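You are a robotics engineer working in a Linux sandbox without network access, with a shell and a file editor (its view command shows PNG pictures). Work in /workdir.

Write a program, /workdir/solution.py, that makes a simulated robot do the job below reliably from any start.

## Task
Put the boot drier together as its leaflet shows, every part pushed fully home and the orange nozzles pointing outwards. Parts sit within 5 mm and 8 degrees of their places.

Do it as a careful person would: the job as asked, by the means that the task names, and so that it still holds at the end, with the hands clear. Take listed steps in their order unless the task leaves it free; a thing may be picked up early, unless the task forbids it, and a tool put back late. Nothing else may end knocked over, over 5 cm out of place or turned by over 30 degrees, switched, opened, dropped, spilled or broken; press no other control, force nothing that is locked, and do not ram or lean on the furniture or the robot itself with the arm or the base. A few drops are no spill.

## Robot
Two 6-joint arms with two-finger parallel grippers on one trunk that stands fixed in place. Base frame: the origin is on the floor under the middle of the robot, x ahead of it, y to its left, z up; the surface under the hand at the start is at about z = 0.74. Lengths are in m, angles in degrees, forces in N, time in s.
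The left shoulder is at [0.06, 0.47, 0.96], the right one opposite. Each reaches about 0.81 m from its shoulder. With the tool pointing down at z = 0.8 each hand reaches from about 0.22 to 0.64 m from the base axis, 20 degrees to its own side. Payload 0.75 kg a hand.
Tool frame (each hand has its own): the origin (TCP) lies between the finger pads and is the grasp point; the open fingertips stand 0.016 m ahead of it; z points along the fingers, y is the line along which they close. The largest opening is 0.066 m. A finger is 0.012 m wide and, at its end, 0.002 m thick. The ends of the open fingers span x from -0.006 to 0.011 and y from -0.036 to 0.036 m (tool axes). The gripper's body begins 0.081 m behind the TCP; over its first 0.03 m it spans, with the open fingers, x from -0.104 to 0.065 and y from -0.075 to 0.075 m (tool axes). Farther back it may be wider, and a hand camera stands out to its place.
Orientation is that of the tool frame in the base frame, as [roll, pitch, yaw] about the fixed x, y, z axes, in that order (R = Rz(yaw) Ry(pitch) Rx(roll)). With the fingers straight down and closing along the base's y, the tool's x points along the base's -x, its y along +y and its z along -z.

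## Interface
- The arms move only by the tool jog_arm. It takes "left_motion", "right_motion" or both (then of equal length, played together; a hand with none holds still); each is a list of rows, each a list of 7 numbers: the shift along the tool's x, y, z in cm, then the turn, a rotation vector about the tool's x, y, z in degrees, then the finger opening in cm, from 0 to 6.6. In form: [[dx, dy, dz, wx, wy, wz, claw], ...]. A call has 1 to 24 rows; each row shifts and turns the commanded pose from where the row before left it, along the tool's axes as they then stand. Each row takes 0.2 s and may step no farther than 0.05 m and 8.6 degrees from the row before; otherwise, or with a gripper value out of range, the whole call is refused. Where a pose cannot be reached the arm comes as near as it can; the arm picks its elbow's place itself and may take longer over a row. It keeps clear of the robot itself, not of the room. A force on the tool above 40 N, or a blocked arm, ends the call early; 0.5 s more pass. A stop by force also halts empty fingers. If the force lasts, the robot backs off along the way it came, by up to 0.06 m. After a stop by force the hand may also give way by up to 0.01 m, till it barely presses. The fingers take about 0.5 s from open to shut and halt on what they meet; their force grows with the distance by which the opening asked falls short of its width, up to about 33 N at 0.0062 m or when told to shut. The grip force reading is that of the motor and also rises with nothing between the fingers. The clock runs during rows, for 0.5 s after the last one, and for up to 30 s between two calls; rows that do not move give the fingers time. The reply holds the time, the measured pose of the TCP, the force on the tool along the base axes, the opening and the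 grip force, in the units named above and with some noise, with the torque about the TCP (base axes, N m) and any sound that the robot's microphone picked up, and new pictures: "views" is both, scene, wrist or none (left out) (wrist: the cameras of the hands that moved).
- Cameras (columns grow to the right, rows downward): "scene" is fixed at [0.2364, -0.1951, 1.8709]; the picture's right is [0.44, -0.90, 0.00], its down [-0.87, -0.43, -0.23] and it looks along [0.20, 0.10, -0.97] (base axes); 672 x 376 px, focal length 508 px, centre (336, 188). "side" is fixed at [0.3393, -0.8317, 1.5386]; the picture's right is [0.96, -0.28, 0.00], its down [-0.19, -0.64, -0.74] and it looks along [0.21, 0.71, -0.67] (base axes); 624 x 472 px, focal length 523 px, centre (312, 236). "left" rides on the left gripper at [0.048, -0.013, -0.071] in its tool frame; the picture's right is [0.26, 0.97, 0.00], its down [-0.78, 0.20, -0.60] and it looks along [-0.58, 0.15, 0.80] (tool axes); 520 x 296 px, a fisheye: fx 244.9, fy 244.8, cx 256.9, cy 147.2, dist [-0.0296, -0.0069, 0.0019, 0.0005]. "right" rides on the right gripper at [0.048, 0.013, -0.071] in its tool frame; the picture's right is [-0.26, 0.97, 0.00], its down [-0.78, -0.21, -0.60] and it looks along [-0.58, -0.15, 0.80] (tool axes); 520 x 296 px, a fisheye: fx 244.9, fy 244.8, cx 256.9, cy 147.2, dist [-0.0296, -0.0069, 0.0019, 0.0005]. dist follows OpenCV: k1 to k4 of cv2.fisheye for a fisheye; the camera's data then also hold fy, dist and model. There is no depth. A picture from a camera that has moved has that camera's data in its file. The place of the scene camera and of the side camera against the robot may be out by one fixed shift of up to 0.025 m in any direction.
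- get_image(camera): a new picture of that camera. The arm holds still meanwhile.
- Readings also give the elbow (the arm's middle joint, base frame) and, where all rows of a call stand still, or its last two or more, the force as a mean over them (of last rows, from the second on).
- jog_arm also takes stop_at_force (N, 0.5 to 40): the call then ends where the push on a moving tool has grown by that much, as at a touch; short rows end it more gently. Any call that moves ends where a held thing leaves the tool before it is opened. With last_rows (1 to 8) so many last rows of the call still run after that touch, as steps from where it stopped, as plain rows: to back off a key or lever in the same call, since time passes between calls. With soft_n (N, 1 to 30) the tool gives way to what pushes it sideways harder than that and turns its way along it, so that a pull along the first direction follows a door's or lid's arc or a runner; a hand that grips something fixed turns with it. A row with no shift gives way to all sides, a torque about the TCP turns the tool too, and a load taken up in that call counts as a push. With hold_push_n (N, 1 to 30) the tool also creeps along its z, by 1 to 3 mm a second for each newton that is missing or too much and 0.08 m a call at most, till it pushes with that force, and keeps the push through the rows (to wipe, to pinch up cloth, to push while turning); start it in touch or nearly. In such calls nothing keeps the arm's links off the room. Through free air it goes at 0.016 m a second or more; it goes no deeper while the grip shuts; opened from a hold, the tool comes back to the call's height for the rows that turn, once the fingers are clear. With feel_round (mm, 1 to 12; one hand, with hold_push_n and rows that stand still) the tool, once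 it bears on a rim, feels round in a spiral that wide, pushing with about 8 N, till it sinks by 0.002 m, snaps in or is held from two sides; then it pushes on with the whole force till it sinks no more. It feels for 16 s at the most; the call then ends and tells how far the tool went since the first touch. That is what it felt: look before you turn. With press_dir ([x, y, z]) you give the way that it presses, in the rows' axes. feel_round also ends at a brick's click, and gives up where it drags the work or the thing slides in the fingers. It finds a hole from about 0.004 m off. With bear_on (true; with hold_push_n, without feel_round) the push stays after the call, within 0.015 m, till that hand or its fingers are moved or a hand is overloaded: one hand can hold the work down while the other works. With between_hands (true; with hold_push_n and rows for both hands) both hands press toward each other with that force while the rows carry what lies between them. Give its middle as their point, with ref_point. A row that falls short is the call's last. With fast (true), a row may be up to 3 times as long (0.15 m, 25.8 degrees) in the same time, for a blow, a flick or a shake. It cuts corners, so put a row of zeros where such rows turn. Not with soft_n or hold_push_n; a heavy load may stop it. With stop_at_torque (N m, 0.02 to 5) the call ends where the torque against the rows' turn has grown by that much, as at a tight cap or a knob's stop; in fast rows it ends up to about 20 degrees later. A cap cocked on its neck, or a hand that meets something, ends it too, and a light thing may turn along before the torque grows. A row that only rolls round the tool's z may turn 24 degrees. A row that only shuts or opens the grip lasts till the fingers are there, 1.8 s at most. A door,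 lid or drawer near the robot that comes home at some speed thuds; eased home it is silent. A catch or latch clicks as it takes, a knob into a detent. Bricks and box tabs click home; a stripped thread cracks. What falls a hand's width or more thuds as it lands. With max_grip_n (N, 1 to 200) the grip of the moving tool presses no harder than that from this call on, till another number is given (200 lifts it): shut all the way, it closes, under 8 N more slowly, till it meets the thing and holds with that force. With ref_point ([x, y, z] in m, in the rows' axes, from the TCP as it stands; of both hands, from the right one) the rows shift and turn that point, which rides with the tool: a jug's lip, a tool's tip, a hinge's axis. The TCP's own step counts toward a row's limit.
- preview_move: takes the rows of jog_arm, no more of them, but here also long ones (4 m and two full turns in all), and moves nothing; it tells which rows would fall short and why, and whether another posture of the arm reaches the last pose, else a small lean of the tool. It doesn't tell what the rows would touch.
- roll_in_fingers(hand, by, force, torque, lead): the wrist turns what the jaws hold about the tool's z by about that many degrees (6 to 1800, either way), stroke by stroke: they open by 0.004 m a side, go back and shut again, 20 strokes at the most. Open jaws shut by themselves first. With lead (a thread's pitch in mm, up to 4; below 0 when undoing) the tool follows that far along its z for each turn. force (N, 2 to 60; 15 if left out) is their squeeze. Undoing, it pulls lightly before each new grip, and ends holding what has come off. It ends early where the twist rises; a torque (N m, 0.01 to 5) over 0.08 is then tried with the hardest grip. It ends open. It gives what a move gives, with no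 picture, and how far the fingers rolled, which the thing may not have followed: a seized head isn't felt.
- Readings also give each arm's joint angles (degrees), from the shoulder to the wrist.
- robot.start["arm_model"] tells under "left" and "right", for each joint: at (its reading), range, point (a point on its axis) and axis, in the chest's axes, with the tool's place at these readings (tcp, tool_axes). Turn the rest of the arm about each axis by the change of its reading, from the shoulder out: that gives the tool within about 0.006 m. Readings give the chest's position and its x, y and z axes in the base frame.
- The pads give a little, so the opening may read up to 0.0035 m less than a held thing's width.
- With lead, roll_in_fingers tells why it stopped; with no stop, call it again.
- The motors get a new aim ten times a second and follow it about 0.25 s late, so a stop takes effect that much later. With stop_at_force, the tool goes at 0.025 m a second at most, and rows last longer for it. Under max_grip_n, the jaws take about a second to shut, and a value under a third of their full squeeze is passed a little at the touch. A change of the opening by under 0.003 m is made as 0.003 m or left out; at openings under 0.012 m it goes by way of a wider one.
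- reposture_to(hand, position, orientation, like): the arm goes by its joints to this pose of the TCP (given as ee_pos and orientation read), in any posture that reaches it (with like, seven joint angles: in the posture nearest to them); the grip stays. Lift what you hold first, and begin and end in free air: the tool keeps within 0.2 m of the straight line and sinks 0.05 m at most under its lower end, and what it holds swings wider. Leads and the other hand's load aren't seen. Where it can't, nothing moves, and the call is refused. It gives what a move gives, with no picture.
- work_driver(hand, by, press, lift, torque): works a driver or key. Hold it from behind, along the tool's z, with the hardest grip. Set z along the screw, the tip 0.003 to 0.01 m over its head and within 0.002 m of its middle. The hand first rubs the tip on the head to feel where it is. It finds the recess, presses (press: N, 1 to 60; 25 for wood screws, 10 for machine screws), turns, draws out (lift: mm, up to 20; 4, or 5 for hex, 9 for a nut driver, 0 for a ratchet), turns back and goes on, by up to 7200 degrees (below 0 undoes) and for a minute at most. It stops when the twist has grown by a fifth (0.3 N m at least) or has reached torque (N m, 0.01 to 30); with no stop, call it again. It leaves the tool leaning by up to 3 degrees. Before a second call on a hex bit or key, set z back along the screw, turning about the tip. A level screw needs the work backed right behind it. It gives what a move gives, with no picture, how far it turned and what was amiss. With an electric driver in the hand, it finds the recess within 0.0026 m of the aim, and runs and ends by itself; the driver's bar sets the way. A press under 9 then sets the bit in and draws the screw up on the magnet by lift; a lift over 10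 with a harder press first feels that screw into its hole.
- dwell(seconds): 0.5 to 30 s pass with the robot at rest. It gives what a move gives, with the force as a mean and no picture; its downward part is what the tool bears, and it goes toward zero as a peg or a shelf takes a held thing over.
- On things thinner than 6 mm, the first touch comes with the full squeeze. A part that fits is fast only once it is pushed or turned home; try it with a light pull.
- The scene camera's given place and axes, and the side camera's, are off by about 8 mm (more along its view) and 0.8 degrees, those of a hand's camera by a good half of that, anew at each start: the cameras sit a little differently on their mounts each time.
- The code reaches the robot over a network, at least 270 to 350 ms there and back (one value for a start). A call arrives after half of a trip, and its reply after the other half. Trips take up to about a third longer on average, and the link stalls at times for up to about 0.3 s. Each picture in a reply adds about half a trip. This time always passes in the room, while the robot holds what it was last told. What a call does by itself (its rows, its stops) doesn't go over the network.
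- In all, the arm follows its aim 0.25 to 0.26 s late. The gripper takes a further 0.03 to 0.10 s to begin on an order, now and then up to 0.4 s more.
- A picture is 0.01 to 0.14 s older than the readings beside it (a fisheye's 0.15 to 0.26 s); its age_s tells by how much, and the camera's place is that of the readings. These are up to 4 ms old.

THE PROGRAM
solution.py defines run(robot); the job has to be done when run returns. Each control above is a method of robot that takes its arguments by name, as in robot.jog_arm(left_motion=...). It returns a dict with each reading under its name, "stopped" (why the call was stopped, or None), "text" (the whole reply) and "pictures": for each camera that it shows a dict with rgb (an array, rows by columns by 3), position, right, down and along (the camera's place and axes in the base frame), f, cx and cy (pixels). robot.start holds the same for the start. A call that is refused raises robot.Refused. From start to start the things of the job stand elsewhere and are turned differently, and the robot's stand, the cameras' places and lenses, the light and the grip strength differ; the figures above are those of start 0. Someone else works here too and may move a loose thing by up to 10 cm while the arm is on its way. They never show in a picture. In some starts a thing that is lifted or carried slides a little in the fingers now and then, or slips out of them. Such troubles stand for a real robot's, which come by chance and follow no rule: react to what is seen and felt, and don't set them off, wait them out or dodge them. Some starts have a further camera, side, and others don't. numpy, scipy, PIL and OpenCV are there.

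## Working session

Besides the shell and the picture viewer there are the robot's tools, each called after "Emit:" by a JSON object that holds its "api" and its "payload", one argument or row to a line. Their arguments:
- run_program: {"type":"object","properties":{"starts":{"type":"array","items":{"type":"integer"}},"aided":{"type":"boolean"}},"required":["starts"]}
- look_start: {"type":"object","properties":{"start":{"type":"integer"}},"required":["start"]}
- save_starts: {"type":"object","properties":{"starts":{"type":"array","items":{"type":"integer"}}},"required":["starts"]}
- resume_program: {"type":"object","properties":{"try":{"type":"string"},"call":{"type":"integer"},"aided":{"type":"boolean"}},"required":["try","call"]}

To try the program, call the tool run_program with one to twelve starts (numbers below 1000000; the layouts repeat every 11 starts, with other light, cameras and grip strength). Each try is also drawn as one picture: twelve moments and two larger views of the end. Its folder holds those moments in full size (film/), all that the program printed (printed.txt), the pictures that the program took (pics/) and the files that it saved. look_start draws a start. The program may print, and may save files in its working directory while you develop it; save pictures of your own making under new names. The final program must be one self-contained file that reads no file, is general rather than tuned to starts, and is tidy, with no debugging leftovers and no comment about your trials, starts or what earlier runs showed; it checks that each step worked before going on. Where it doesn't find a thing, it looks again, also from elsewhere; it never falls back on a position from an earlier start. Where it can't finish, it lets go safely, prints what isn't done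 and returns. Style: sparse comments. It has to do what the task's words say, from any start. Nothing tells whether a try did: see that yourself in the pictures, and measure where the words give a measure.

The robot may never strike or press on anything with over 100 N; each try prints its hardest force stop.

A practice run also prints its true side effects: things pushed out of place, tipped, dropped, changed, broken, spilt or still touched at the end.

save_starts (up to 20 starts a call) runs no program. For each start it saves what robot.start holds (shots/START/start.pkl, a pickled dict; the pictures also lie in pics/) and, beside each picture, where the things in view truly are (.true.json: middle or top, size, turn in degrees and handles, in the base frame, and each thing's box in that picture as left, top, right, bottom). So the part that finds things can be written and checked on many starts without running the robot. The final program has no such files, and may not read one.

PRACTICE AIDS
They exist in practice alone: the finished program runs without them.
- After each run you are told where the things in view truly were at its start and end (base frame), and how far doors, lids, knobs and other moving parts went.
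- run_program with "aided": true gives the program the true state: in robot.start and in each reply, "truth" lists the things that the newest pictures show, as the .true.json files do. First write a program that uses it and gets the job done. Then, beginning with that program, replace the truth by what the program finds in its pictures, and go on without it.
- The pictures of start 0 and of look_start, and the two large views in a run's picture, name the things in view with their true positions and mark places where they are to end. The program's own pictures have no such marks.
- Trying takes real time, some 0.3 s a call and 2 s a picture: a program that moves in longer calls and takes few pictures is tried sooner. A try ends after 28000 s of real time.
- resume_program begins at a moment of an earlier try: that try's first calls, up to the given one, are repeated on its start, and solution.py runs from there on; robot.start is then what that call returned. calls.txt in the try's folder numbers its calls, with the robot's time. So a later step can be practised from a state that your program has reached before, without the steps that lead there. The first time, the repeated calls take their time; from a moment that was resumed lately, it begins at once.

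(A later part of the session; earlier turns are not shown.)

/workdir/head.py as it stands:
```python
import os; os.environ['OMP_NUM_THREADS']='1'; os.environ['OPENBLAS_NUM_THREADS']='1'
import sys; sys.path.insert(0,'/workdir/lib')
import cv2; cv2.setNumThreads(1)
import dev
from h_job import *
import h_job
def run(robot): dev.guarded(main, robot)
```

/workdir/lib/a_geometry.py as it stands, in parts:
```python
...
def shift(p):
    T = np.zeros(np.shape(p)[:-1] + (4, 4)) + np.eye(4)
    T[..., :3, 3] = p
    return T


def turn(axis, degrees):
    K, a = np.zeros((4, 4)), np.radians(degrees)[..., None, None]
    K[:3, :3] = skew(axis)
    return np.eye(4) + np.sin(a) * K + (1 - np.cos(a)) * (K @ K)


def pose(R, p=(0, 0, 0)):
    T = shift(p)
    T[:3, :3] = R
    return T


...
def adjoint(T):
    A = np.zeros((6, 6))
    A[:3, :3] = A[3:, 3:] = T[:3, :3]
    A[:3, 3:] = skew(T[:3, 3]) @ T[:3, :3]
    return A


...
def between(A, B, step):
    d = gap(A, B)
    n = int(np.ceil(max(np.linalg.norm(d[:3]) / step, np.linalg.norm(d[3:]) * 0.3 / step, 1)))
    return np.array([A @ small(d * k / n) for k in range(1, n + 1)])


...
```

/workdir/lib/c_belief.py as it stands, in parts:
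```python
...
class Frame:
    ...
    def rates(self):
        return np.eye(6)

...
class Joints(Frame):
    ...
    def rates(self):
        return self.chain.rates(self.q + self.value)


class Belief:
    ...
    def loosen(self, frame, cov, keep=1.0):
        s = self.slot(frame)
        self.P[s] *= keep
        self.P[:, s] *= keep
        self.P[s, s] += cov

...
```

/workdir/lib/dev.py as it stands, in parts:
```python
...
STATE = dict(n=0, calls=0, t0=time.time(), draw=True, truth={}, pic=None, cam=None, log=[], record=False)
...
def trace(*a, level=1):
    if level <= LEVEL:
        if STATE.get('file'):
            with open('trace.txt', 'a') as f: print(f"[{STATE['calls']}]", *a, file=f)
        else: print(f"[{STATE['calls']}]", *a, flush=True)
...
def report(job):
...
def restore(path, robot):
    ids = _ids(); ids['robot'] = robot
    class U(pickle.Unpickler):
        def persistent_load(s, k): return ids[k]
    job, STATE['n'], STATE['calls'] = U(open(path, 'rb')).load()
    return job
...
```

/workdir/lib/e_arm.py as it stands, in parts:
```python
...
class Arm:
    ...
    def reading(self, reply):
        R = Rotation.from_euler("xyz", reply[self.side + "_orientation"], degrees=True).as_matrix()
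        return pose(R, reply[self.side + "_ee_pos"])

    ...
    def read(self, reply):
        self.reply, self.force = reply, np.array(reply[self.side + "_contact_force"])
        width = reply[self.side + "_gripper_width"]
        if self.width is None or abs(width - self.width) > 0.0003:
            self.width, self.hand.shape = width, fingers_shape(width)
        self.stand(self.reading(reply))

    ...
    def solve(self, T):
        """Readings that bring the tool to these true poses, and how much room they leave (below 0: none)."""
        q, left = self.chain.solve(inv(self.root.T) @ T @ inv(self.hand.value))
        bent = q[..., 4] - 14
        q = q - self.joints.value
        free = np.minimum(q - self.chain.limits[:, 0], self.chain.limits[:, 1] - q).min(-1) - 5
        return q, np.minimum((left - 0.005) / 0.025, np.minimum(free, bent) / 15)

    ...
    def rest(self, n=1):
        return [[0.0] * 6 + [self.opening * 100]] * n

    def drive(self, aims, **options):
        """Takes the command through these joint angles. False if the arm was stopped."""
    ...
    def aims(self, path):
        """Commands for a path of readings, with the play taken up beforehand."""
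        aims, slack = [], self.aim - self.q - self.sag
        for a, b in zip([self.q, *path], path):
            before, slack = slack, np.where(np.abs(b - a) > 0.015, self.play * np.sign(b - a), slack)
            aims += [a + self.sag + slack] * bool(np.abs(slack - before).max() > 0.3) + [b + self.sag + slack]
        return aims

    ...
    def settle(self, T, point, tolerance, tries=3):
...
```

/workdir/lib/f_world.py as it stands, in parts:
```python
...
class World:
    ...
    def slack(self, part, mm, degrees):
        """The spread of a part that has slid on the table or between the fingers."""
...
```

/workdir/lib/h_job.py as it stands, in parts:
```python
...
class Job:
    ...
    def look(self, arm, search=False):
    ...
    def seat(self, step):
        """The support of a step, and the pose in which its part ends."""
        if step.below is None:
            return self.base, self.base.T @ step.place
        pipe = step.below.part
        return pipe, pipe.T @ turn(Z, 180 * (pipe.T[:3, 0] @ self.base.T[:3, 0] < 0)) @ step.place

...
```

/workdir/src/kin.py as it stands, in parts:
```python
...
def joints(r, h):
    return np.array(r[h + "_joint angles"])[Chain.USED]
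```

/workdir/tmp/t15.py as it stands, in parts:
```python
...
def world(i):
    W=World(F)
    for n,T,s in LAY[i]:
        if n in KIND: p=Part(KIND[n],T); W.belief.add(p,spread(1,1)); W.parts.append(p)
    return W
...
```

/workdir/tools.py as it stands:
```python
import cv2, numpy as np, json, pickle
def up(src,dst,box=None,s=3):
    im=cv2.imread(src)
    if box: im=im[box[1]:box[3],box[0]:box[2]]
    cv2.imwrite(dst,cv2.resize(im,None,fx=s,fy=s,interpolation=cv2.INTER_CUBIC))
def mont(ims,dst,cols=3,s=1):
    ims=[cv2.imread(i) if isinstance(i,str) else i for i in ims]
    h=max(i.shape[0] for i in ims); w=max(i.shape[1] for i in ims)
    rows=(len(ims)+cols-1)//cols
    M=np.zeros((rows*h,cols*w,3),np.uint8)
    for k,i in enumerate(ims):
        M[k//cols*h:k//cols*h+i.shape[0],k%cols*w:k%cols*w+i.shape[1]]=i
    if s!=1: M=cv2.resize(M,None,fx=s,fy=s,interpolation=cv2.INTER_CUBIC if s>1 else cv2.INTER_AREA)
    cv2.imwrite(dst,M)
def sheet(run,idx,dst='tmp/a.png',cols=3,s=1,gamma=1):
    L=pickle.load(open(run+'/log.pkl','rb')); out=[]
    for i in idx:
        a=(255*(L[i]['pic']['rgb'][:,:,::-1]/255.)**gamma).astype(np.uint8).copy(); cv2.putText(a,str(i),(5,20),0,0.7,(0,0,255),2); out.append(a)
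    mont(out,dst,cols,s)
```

```bash
cd /workdir; cut -c1-230 runs/017_start22/trace.txt | head -50
```

```text
[195] start [ 0.4 -0.4 27.1 -3.  -5.1 -0.3] [ 6.6 -8.8 -0.3] [0.09, -0.07, 0.08] load [ 0.16 -0.57  0.44  0.07  0.1  -0.12] 0.0411
[196] low [ 0.9 -2.2 21.5 -4.9 -4.2  3.5] [ 0.4 -1.   2.5] [0.11, 0.03, 0.02] load [-0.21  0.62  0.39  0.06  0.22 -0.37] 0.0411
[197] track [('long ', 0.95, 60), ('filte', 0.77, 25), ('base', 0.95, 174)] 0.4
[197] seen [ 0.7 -2.3 21.7 -5.3 -0.7  4. ] [ 0.4 -1.   2.5] [0.11, 0.03, 0.02] load [-0.17  0.61  0.38  0.    0.25 -0.35] 0.0411
[200] settled [ 0.2  0.6 21.8  6.8  3.1 -0.7] [-4.   5.2 -0.9] [-0.01, 0.12, -0.12] load [-0.16  0.22 -0.16 -0.01  0.02  0.07] 0.0411
[201] in [ 0.6  0.6 10.6  3.3  1.2  0.8] [ 6.3 -8.1  0. ] [0.25, 0.16, 0.01] load [-0.11 -0.89  0.56  0.06 -0.34 -0.26] 0.0411
[202] bottom [0.4 0.7 2.2 2.9 3.  2.2] [ 4.4 -5.8 11.1] [0.7, 0.02, 0.0] load [-0.    0.48  0.95  0.03 -0.86 -0.41] 0.0411
[203] F8 [0.3 0.8 2.2 2.9 3.  2.2] [ 0.1 -1.7  8.7] [0.47, 0.17, 0.01] load [-0.    0.81  0.34 -0.43 -0.34  0.  ] 0.0411
[203]      tau [ 0.01  3.87  2.01 -0.43 -0.36 -0.  ]
[203]      meas [-0.41  3.81  2.06 -0.48 -0.55 -0.17]
[204] F14 [0.5 0.6 2.1 3.2 1.2 2.3] [-5.7  7.8 11.5] [-0.04, -0.02, 0.07] load [-0.04  1.36  0.69 -0.67 -0.56 -0.04] 0.0411
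[204]      tau [ 0.01  6.77  3.52 -0.75 -0.63 -0.  ]
[204]      meas [-0.07  5.27  0.68 -0.39 -2.32 -0.05]
[205] F20 [0.4 0.6 2.1 3.2 1.2 2.3] [-2.5  2.3 17.9] [-0.01, 0.22, 0.0] load [-0.    1.95  0.98 -1.06 -0.89 -0.01] 0.0411
[205]      tau [ 0.02  9.68  5.04 -1.06 -0.9  -0.  ]
[205]      meas [-0.36  8.43  3.61 -1.14 -1.56  0.  ]
[206] F26 [ 0.6  0.4  2.3  1.8 -2.4  1.3] [-1.5  1.7 22.5] [0.24, 0.24, 0.0] load [-0.07  2.72  1.04 -1.27 -0.91  0.03] 0.0411
[206]      tau [ 0.02 12.58  6.55 -1.38 -1.17 -0.  ]
[206]      meas [-0.12 10.5   4.85 -1.16 -1.72 -0.08]
[207] F32 [ 0.6  0.4  2.3  1.8 -2.4  1.3] [ 0.6 -1.5 28.9] [0.14, 0.49, -0.08] load [-0.    3.08  1.65 -1.67 -1.42 -0.01] 0.0411
[207]      tau [ 0.03 15.49  8.09 -1.67 -1.4  -0.  ]
[207]      meas [-0.22 13.67  7.29 -1.84 -1.36  0.03]
[208] F38 [ 0.8  0.3  2.2  0.3 -4.3  2. ] [-8.1  9.  31.3] [-0.23, 0.35, 0.04] load [ 0.01  3.81  1.69 -1.97 -1.43  0.01] 0.0411
[208]      tau [ 0.04 18.4   9.61 -1.99 -1.67 -0.  ]
[208]      meas [-0.72 14.7   5.05 -1.97 -3.73  0.03]
[209] track [('long ', 0.95, 62), ('filte', 0.79, 27), ('base', 0.96, 221)] 0.6
[209] seen [ 0.4  0.3  2.2 -0.  -0.1  2.7] [-8.1  9.  31.3] [-0.23, 0.35, 0.04] load [ 0.03  3.81  1.64 -2.02 -1.34  0.06] 0.0411
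[209] PARTS lon18(0.341,0.065,0.797,-88,0)e[5 -4 -0 y1 t0] fil21(0.302,-0.005,0.757,92,1)e[5 -4 -3 y1 t1] sho16(0.497,0.241,0.743,91,0)e[4 -3 -1 y0 t0] sho8(0.495,0.332,0.743,91,0)e[3 -2 -1 y0 t0] noz11(0.532,-0.218,0.743,-83,0)e[
[210] relaxed [ 0.4  0.7  2.7 -0.4 -2.3  1.6] [ 6.5 -7.7  3.9] [0.22, -0.14, 0.06] load [-0.03  0.22 -0.26  0.09  0.13  0.06] 0.0411
[214] track [('long ', 0.94, 150), ('filte', 0.76, 25), ('base', 0.96, 158)] 0.9
[214] released [ 0.5  0.7  2.3  1.7 -2.7  7.2] [-8.8  9.4 -3.2] [-0.04, -0.12, -0.02] load [-0.15  0.73 -0.53  0.08  0.32  0.23] 0.0659
[214] PARTS lon19(0.341,0.065,0.797,-88,0)e[5 -4 -0 y1 t0] fil22(0.302,-0.005,0.757,92,1)e[5 -4 -3 y1 t1] sho16(0.497,0.241,0.743,91,0)e[4 -3 -1 y0 t0] sho8(0.495,0.332,0.743,91,0)e[3 -2 -1 y0 t0] noz11(0.532,-0.218,0.743,-83,0)e[
```

```bash
cd /workdir; cat head.py - > solution.py <<'EOF'
K=np.array([5,5,5,1,1,0.5])
def main(robot):
    job=dev.restore('/workdir/runs/011_start22/ck/195.pkl',robot); arm=job.arms['left']; part=arm.held
    step=job.steps[2]
    flips=turn(Z,np.array([0,180])); flip=np.argmin([np.linalg.norm(gap(job.seat(step)[1]@f,part.T)[3:]) for f in flips])
    goal=lambda up: shift(Z*up)@job.seat(step)[1]@flips[flip]
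    def show(s): trace(s,(adjoint(pose(goal(0)[:3,:3]))@gap(goal(0),part.T)*1000).round(1),arm.force,arm.width)
    def creep(up):
        path=arm.solve(between(arm.hand.T,goal(up)@inv(part.value),0.002))[0]
        return arm.drive(arm.aims(path))
    def press(F,q):
        J=adjoint(shift(-part.T[:3,3])@arm.hand.T)@arm.joints.rates()
        ok=arm.drive(np.linspace(arm.aim,q+arm.sag-F*J[2]*180/np.pi/K,4)[1:]); show(f'F{F}'); return ok
    creep(step.depth+0.002); job.look(arm)
    T=goal(step.depth+0.002); arm.settle(T@inv(part.value),T[:3,3],np.array([0.7,0.7,2,14,14,14])/1000); show('settled')
    creep(step.depth-0.008); show('in')
    for up in (8,6,4,3): creep(up/1000); show(up)
    q=arm.q
    for F in (0,-4,-8,-12,0,4,8,20,30,38,44,0,-4,-8,-12,-16,-20):
        press(F,q)
        if F==44: q=arm.q
    press(8,q); creep(0); show('back')
    r=arm.jog(arm.rest(10),hold_push_n=30,press_dir=(-Z@arm.reading(arm.reply)[:3,:3]).tolist()); show('hold30')
    job.look(arm); show('seen'); report(job)
EOF
```

```text
(no output)
```

Emit:
{"api": "resume_program", "payload": {
  "try": "011_start22",
  "call": 195,
  "aided": true
}}

```text
start 22: the program ran to its end; ended at 406 s after 31 calls; force stops 0; side effects: boots long1 is still touched; picture: runs/018_start22/film.png
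truly, at the start (base frame, m): boot drier base middle [0.587, 0.042, 0.777], turned -83.0 degrees; long pipe middle [0.582, 0.335, 0.823], turned -89.0 degrees; short pipe middle [0.492, 0.334, 0.788], turned -89.0 degrees; boot nozzle middle [0.526, -0.228, 0.783], turned -84.0 degrees; glove paddle middle [0.442, -0.241, 0.788], turned -84.0 degrees; long pipe middle [0.583, 0.245, 0.823], turned -89.0 degrees; short pipe middle [0.493, 0.244, 0.788], turned -89.0 degrees; boot nozzle middle [0.537, -0.333, 0.783], turned -84.0 degrees; glove paddle middle [0.467, -0.325, 0.788], turned -45.0 degrees; charcoal filter middle [0.631, -0.273, 0.774], turned -84.0 degrees; nozzle tray middle [0.542, -0.283, 0.748], turned -84.0 degrees; pipe tray middle [0.538, 0.289, 0.746], turned -89.0 degrees
truly, at the end (base frame, m): boot drier base middle [0.293, -0.002, 0.777], turned -89.0 degrees; long pipe middle [0.47, -0.112, 0.761], turned -123.0 degrees; short pipe middle [0.492, 0.334, 0.788], turned -89.0 degrees; boot nozzle middle [0.534, -0.259, 0.768], turned -88.0 degrees; glove paddle middle [0.442, -0.241, 0.788], turned -84.0 degrees; long pipe middle [0.336, 0.068, 0.876], turned 91.0 degrees; short pipe middle [0.493, 0.244, 0.788], turned -89.0 degrees; boot nozzle middle [0.538, -0.341, 0.783], turned -92.0 degrees; glove paddle middle [0.467, -0.325, 0.788], turned -45.0 degrees; charcoal filter middle [0.297, -0.001, 0.79], turned -89.0 degrees; pipe tray middle [0.538, 0.289, 0.746], turned -89.0 degrees; yellow t-shirt middle [0.583, -0.551, 0.772], its own corners (two of the hem, then the upper outer ends) [[0.504, -0.555, 0.741], [0.576, -0.547, 0.741], [0.632, -0.649, 0.741], [0.528, -0.474, 0.741]], the middle of its top edge [0.667, -0.573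, 0.745], 21% lying open; nozzle tray middle [0.542, -0.283, 0.748], turned -84.0 degrees
```

```bash
cd /workdir; cut -c1-200 runs/018_start22/trace.txt | head -50
```

```text
[197] track [('long ', 0.95, 60), ('filte', 0.75, 25), ('base', 0.95, 173)] 0.3
[200] settled [-0.6 -0.1 20.   0.2  2.6 -1.2] [-7.3  9.  -2.2] 0.0411
[201] in [ 0.5  0.6 10.9  5.5  1.4  2.1] [-2.4  2.3  0.3] 0.0411
[202] 8 [ 0.2  0.9 11.   7.1  1.6  1.5] [-0.4  1.4 -1.2] 0.0411
[203] 6 [ 0.6  0.6 11.1  5.4  1.4  2.1] [ 2.6 -3.4  1.9] 0.0411
[204] 4 [0.4 0.6 8.4 5.5 1.5 4.3] [ 4.4 -5.4  1.3] 0.0411
[205] 3 [0.2 0.6 7.5 5.6 1.5 6.2] [ 5.2 -6.1  0.7] 0.0411
[206] F0 [0.1 0.8 7.5 5.6 1.5 6.3] [-3.6  6.2 -3.4] 0.0411
[207] F-4 [0.2 1.4 8.4 7.1 1.6 3.8] [ 1.3 -1.2 -3.1] 0.0411
[208] F-8 [-0.   0.8 12.   4.9  4.9  3.5] [ 3.9 -3.4 -2.1] 0.0411
[209] F-12 [ 0.   0.7 12.2  1.7  2.9  4.8] [ 9.1 -9.8 -0.6] 0.0411
[210] F0 [ 0.3  0.8 11.9  3.6  1.3  4.3] [0.9 0.  2.8] 0.0411
[211] F4 [0.5 0.6 8.3 5.3 1.5 4.2] [-1.4  2.3  1.1] 0.0411
[212] F8 [0.4 0.7 5.1 8.7 1.8 3.5] [-0.5  0.7  2.7] 0.0411
[213] F20 [ 0.6  0.8  2.5 12.1  2.1  4.4] [ 2.3 -3.9 11.9] 0.0411
[214] F30 [ 0.6  0.7  2.4 12.   2.1  2.6] [-5.   4.9 20. ] 0.0411
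[215] F38 [ 0.6  0.6  2.2 10.6  0.2  3.4] [-5.3  5.8 26.3] 0.0411
[216] F44 [ 0.6  0.8  2.1 12.2 -1.4 -0.6] [-1.   0.8 33.5] 0.0411
[217] F0 [ 0.1  1.6  2.4 13.9 -1.3 -1.1] [-1.8  2.6 -0.2] 0.0411
[218] F-4 [ 0.3  1.7  3.4 13.9 -1.3 -1.3] [ 0.4  0.4 -1.4] 0.0411
[219] F-8 [ 0.4  1.1  5.2 11.9  0.3 -1.2] [ 7.7 -8.4  1.4] 0.0411
[220] F-12 [ 0.1  1.1  8.1 11.3  3.7 -3.6] [-1.1  4.  -4.6] 0.0411
[221] F-16 [ 0.2  1.1  8.1 11.4  3.8 -1.9] [ 0.4 -0.1 -5.1] 0.0411
[222] F-20 [ 0.1  0.8 11.3  6.2  3.3 -2.4] [ 0.2  0.3 -3.8] 0.0411
[223] F8 [ 0.6  1.2  2.4 15.3 -1.1 -3.7] [-3.2  3.6  5.6] 0.0411
[224] back [ 0.4  0.8  2.3  4.9 -2.  -1.7] [ 7.7 -9.5  3.8] 0.0411
[225] hold30 [  2.2  -4.    1.  -30.2 -13.8   2.4] [-1.5  5.2 33.1] 0.0411
[226] track [('long ', 0.41, 81), ('filte', 0.76, 26), ('base', 0.96, 222)] 8.5
[226]   again long pipe 0.71
[226] seen [ 0.2  0.1 -0.8  1.   4.7  6. ] [-1.5  5.2 33.1] 0.0411
[226] PARTS lon18(0.340,0.065,0.794,-88,0)e[4 -3 -3 y1 t0] fil21(0.302,-0.005,0.757,92,1)e[5 -4 -3 y1 t1] sho16(0.497,0.241,0.743,91,0)e[4 -3 -1 y0 t0] sho8(0.495,0.332,0.743,91,0)e[3 -2 -1 y0 t0] noz
```

```bash
cd /workdir; grep -E '^\[(10[89]|11[0-9]|12[0-9]|13[0-3])\]' runs/011_start22/trace.txt | cut -c1-150; python - <<'EOF'
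import json,glob
f=sorted(glob.glob('/workdir/shots/*/pics/*scene*.true.json'))[0]
for t in json.load(open(f)): print(t if isinstance(t,str) else {k:v for k,v in t.items() if k not in('box',)})
EOF
```

```text
[108] track [('long ', 0.9, 25), ('filte', 0.65, 89), ('short', 0.93, 38), ('long ', 0.89, 17), ('short', 0.88, 19), ('paddl', 0.83, 16), ('base', 0.9
[108] hover [-0.099  0.026  1.594 -0.584 -3.551  9.824] [ 0.339  0.749  0.428 12.532  4.897  6.467]
[108] PARTS lon7(0.587,0.243,0.743,91,0)e[4 -2 -1 y0 t0] fil13(0.302,-0.007,0.799,91,0)e[5 -5 -3 y1 t1] sho11(0.497,0.241,0.743,91,0)e[4 -3 -1 y-0 t0]
[109] 37 [-0.4 -0.  36.3  1.1  3.7 -0.6] [-0.2  1.8  1.8] 0.0107 None []
[110] 34 [ 1.3 -0.1 34.5 -0.6 -2.9  5.2] [0.8 0.6 3. ] 0.0107 None []
[111] 31 [ 1.6 -0.1 32.4  1.1 -2.8  5.2] [-0.8  0.8  3.4] 0.0107 None []
[112] 28 [ 1.7 -0.  32.2 -0.4 -4.4  0.5] [ 0.3 -0.3  5.8] 0.0107 None []
[113] 25 [ 1.2 -0.1 31.3 -2.3 -1.2  2.7] [-2.4 -3.   6.4] 0.0107 None []
[114] 22 [ 1.4 -0.3 31.2 -3.9 -2.9  1.5] [-1.7 -1.1 10.5] 0.0107 None []
[115] 19 [ 1.9 -1.  30.8 -7.3 -6.2  1. ] [-3.2 -2.3 12.5] 0.0107 None []
[116] 16 [ 1.9 -1.1 27.9 -9.  -4.5  0.2] [-0.9 -0.7  9.8] 0.0107 None []
[117] 13 [ 1.8 -1.1 26.7 -9.1 -4.5  0.1] [-2.4 -3.6 14.9] 0.0107 None []
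[118] 10 [  2.1  -1.6  23.7 -10.8  -4.5   0. ] [-3.1 -4.1 15.9] 0.0107 None []
[119] 7 [ 1.9 -1.5 21.  -9.1 -2.8 -0.7] [-3.1 -4.1 16.4] 0.0107 None []
[120] 4 [ 2.  -1.7 18.6 -9.1 -2.8 -0.8] [-3.2 -4.5 18. ] 0.0107 None []
[121] 1 [ 1.9 -1.6 14.8 -9.2 -1.2  0.2] [-4.5 -5.4 16.5] 0.0107 None []
[122] -2 [  1.8  -1.5  12.6 -10.9  -4.4  -0.4] [-2.8 -4.2 16.2] 0.0107 None []
[123] -5 [  1.7  -1.6   9.4 -10.9  -6.    0. ] [-3.1 -3.1 17.1] 0.0107 None []
[124] -8 [ 1.2 -1.5  5.3 -9.3 -2.7  0.4] [-4.4 -7.9 15.5] 0.0107 None []
[125] -11 [ 1.  -1.2  0.3 -7.6  0.6 -0.9] [-4.8 -8.  15.4] 0.0107 None []
[126] -14 [ 1.1 -1.3 -2.  -9.4 -1.1  1.3] [-4.4 -3.5 16.8] 0.0107 None []
[127] -17 [  1.4  -1.5  -2.7 -11.1  -4.3   2.4] [ -6.7 -10.4  18.6] 0.0107 None []
[128] -20 [  1.3  -1.6  -2.7 -11.1  -4.3   2.5] [ -6.9 -10.3  20.9] 0.0107 None []
[129] track [('long ', 0.89, 27), ('filte', 0.64, 48), ('short', 0.91, 29), ('long ', 0.85, 14), ('short', 0.88, 14), ('base', 0.86, 199)] 8.8
[129] PARTS lon8(0.587,0.243,0.743,91,0)e[4 -2 -1 y0 t0] fil14(0.303,-0.006,0.757,92,0)e[6 -5 -3 y1 t2] sho12(0.497,0.241,0.743,91,0)e[4 -3 -1 y-0 t0]
[133] track [('filte', 0.74, 44), ('base', 0.92, 256)] 2.3
[133] seated [ 1.048 -0.188 -2.695  7.352  5.247  7.439]
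[133] FIT long pipe 0.0 left [0.585 0.334 0.743] [-0.342  0.    -0.94 ] 0.062
time_s
things
```

```bash
cd /workdir; ls runs/017_start22/pics runs/017_start22/dbg | head -20; ls tmp/*.png tmp/*.jpg | head -40; ls runs/003_start0/pics | head -30
```

```text
runs/017_start22/dbg:
197.jpg
209.jpg
214.jpg

runs/017_start22/pics:
232_left.json
232_left.png
234_left.json
234_left.png
247_left.json
247_left.png
252_left.json
252_left.png
tmp/a.png
tmp/b.png
tmp/c.png
tmp/filter.png
tmp/nozzle.png
tmp/paddle.png
tmp/pipe.png
000_left.json
000_left.png
000_right.json
000_right.png
000_scene.json
000_scene.png
000_side.json
000_side.png
043_right.json
043_right.png
045_right.json
045_right.png
048_right.json
048_right.png
049_side.json
049_side.png
051_right.json
051_right.png
052_side.json
052_side.png
055_right.json
055_right.png
056_side.json
056_side.pngls: cannot access 'tmp/*.jpg': No such file or directory
```

```bash
cd /workdir; python - <<'EOF'
import json,glob
f=sorted(glob.glob('/workdir/shots/*/pics/*scene*.true.json'))[0]
for t in json.load(open(f))['things']: print({k:v for k,v in t.items() if k not in('box','box_px')})
import tools,cv2
a=cv2.imread('runs/017_start22/pics/252_left.png')
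b=cv2.imread('start0/pics/000_scene.png')[0:190,400:672]
tools.mont([cv2.resize(a,None,fx=2,fy=2,interpolation=cv2.INTER_CUBIC),cv2.resize(b,None,fx=3.8,fy=3.8,interpolation=cv2.INTER_CUBIC)],'tmp/a.png',1)
EOF
```

```text
{'name': 'boot drier base', 'centre': [0.587, 0.042, 0.777], 'size': [0.24, 0.158, 0.075], 'yaw': -83.0, 'tilt': 0, 'foot_top_z': [0.74, 0.815]}
{'name': 'long pipe', 'centre': [0.582, 0.335, 0.823], 'size': [0.042, 0.034, 0.158], 'yaw': -89.0, 'tilt': 0, 'foot_top_z': [0.744, 0.902]}
{'name': 'short pipe', 'centre': [0.492, 0.334, 0.788], 'size': [0.042, 0.034, 0.088], 'yaw': -89.0, 'tilt': 0, 'foot_top_z': [0.744, 0.832]}
{'name': 'boot nozzle', 'centre': [0.526, -0.228, 0.783], 'size': [0.07, 0.036, 0.077], 'yaw': -84.0, 'tilt': 0, 'foot_top_z': [0.744, 0.821]}
{'name': 'glove paddle', 'centre': [0.442, -0.241, 0.788], 'size': [0.054, 0.034, 0.088], 'yaw': -84.0, 'tilt': 0, 'foot_top_z': [0.744, 0.832]}
{'name': 'long pipe', 'centre': [0.583, 0.245, 0.823], 'size': [0.042, 0.034, 0.158], 'yaw': -89.0, 'tilt': 0, 'foot_top_z': [0.744, 0.902]}
{'name': 'short pipe', 'centre': [0.493, 0.244, 0.788], 'size': [0.042, 0.034, 0.088], 'yaw': -89.0, 'tilt': 0, 'foot_top_z': [0.744, 0.832]}
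{'name': 'boot nozzle', 'centre': [0.537, -0.333, 0.783], 'size': [0.07, 0.036, 0.077], 'yaw': -84.0, 'tilt': 0, 'foot_top_z': [0.744, 0.821]}
{'name': 'glove paddle', 'centre': [0.467, -0.325, 0.788], 'size': [0.054, 0.034, 0.088], 'yaw': -45.0, 'tilt': 0, 'foot_top_z': [0.744, 0.832]}
{'name': 'charcoal filter', 'centre': [0.631, -0.273, 0.774], 'size': [0.014, 0.07, 0.06], 'yaw': -84.0, 'tilt': 0, 'foot_top_z': [0.744, 0.804]}
{'name': 'nozzle tray', 'centre': [0.542, -0.283, 0.748], 'size': [0.23, 0.29, 0.016], 'yaw': -84.0, 'tilt': 0, 'foot_top_z': [0.74, 0.756]}
{'name': 'pipe tray', 'centre': [0.538, 0.289, 0.746], 'size': [0.19, 0.19, 0.012], 'yaw': -89.0, 'tilt': 0, 'foot_top_z': [0.74, 0.752]}
```

View /workdir/tmp/a.png

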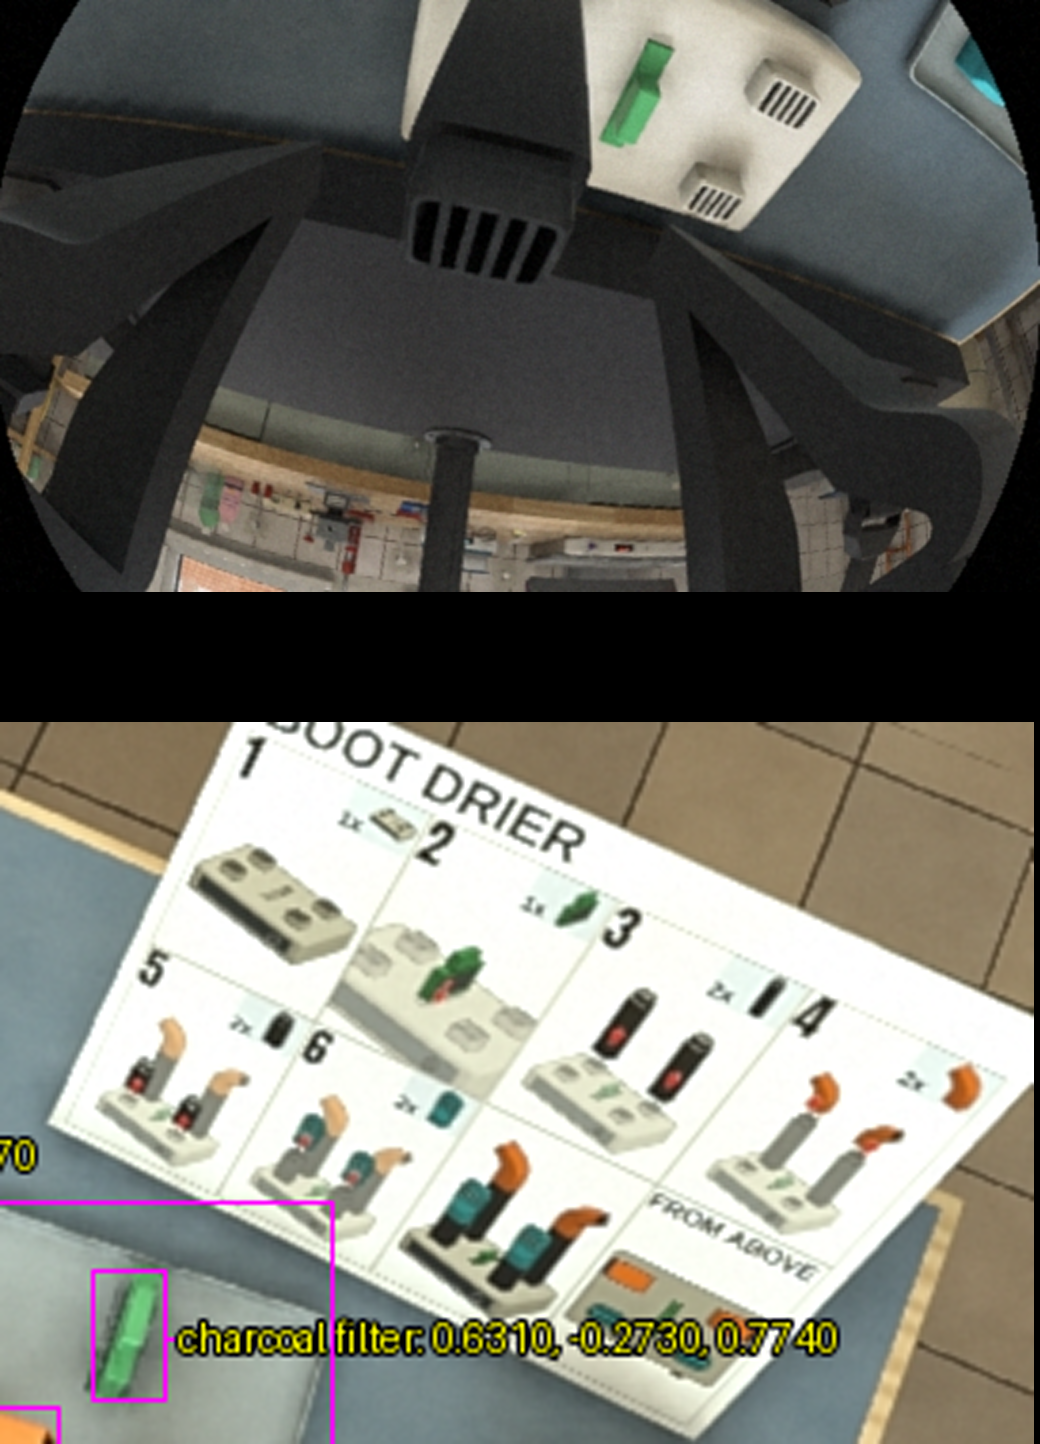

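```bash
cd /workdir; python - <<'EOF'
s=open('solution.py').read()
i=s.index("    for up in (8,6,4,3)")
s=s[:i]+'''    creep(0); q=arm.q
    for F in (20,40,2): press(F,q)
    T0=arm.hand.T.copy(); G=goal(0.002); a0=arm.aim.copy(); q0=arm.solve(T0)[0]
    for axis,deg in ((X,3),(X,7),(X,0),(Y,3),(Y,7),(Y,0),(Z,8),(Z,0)):
        T=G@turn(axis,deg)@inv(G)@T0
        arm.drive(np.linspace(arm.aim,a0+arm.solve(T)[0]-q0,5)[1:]); show(f'{axis} {deg}')
        if deg>3:
            job.belief.loosen(part,job.world.slack(part,2,4)); job.look(arm); show('   seen'); trace(arm.reply['left_ft_torque'],[(t['name'],t['centre'],t['yaw'],t['tilt']) for t in dev.STATE['truth'] if t['name'] in ('long pipe','boot drier base')])
'''
open('solution.py','w').write(s)
EOF
```

```text
(no output)
```

Emit:
{"api": "resume_program", "payload": {
  "try": "011_start22",
  "call": 195,
  "aided": true
}}

```text
start 22: the program ran to its end; ended at 388 s after 21 calls; force stops 0; side effects: boots long1 is still touched; picture: runs/019_start22/film.png
truly, at the start (base frame, m): boot drier base middle [0.587, 0.042, 0.777], turned -83.0 degrees; long pipe middle [0.582, 0.335, 0.823], turned -89.0 degrees; short pipe middle [0.492, 0.334, 0.788], turned -89.0 degrees; boot nozzle middle [0.526, -0.228, 0.783], turned -84.0 degrees; glove paddle middle [0.442, -0.241, 0.788], turned -84.0 degrees; long pipe middle [0.583, 0.245, 0.823], turned -89.0 degrees; short pipe middle [0.493, 0.244, 0.788], turned -89.0 degrees; boot nozzle middle [0.537, -0.333, 0.783], turned -84.0 degrees; glove paddle middle [0.467, -0.325, 0.788], turned -45.0 degrees; charcoal filter middle [0.631, -0.273, 0.774], turned -84.0 degrees; nozzle tray middle [0.542, -0.283, 0.748], turned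 -84.0 degrees; pipe tray middle [0.538, 0.289, 0.746], turned -89.0 degrees
truly, at the end (base frame, m): boot drier base middle [0.293, -0.002, 0.777], turned -89.0 degrees; long pipe middle [0.47, -0.112, 0.761], turned -123.0 degrees; short pipe middle [0.492, 0.334, 0.788], turned -89.0 degrees; boot nozzle middle [0.534, -0.259, 0.768], turned -88.0 degrees; glove paddle middle [0.442, -0.241, 0.788], turned -84.0 degrees; long pipe middle [0.336, 0.069, 0.879], turned 90.0 degrees; short pipe middle [0.493, 0.244, 0.788], turned -89.0 degrees; boot nozzle middle [0.538, -0.341, 0.783], turned -92.0 degrees; glove paddle middle [0.467, -0.325, 0.788], turned -45.0 degrees; charcoal filter middle [0.297, -0.001, 0.79], turned -89.0 degrees; pipe tray middle [0.538, 0.289, 0.746], turned -89.0 degrees; yellow t-shirt middle [0.583, -0.551, 0.772], its own corners (two of the hem, then the upper outer ends) [[0.504, -0.555, 0.741], [0.576, -0.547, 0.741], [0.632, -0.649, 0.741], [0.528, -0.474, 0.741]], the middle of its top edge [0.667, -0.573, 0.745], 21% lying open; nozzle tray middle [0.542, -0.283, 0.748], turned -84.0 degrees
```

```bash
cd /workdir; cut -c1-220 runs/019_start22/trace.txt | grep -v track | head -50
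```

```text
[200] settled [-0.3 -0.7 20.1  0.2  2.6 -1.3] [-7.   9.6 -3. ] 0.0411
[201] in [ 0.6  0.8 12.9  5.4  1.4  1.8] [-0.9  0.4  3. ] 0.0411
[203] F20 [0.4 0.9 2.2 7.5 8.7 0.2] [-7.1  7.5 15.1] 0.0411
[204] F40 [0.6 0.6 1.8 8.  5.2 0.4] [ 2.1 -2.2 38.6] 0.0411
[205] F2 [ 0.3  0.9  2.1  7.9  5.2 -1.3] [ 4.2 -7.   4.1] 0.0411
[206] [1. 0. 0.] 3 [  0.6   0.9   2.5   6.5 -37.    1.5] [ 5.2 -7.6  5.8] 0.0411
[207] [1. 0. 0.] 7 [   7.3    0.4    3.5   -1.1 -118.7    2.9] [10.1 -8.5  3.9] 0.0411
[208]    seen [  0.3   0.3   3.4  -3.7 -57.2   2.5] [10.1 -8.5  3.9] 0.0411
[208] [0.07, 0.39, -0.4] [('boot drier base', [0.293, -0.002, 0.777], -89.0, 0), ('long pipe', [0.47, -0.112, 0.761], -123.0, 90), ('long pipe', [0.332, 0.069, 0.877], 91.0, 3)]
[209] [1. 0. 0.] 0 [-1.7  1.3  5.8  3.3 48.5  8.1] [-4.9  7.8 -0.8] 0.0411
[210] [0. 1. 0.] 3 [-2.1  1.2  5.3 43.7 59.6  5.7] [-6.2  8.  -1.3] 0.0411
[211] [0. 1. 0.] 7 [ -3.1   4.4   7.6 119.1  78.7   1.5] [-8.6 17.   0.5] 0.0414
[212]    seen [-0.2  0.6  8.2 79.7 56.6 -0.5] [-8.6 17.   0.5] 0.0414
[212] [-1.08, -0.01, -0.14] [('boot drier base', [0.293, -0.002, 0.779], -89.0, 1), ('long pipe', [0.47, -0.112, 0.761], -123.0, 90), ('long pipe', [0.34, 0.062, 0.881], 91.0, 6)]
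[213] [0. 1. 0.] 0 [ -1.2   0.2   3.4 -12.8  43.8   4.9] [ 7.2 -7.8  6.3] 0.0414
[214] [0. 0. 1.] 8 [ -4.5  -3.4   3.2 -29.8  44.6  86.8] [ 7.5 -7.2  4. ] 0.0418
[215]    seen [-1.4 -0.7  4.8 -5.7 12.6 84.3] [ 7.5 -7.2  4. ] 0.0418
[215] [0.31, 0.13, -1.42] [('boot drier base', [0.293, -0.002, 0.777], -89.0, 0), ('long pipe', [0.47, -0.112, 0.761], -123.0, 90), ('long pipe', [0.336, 0.069, 0.876], 92.0, 0)]
[216] [0. 0. 1.] 0 [-0.7  0.4  8.  -6.5 15.4 11.1] [-4.4  3.4  0.5] 0.0414
```

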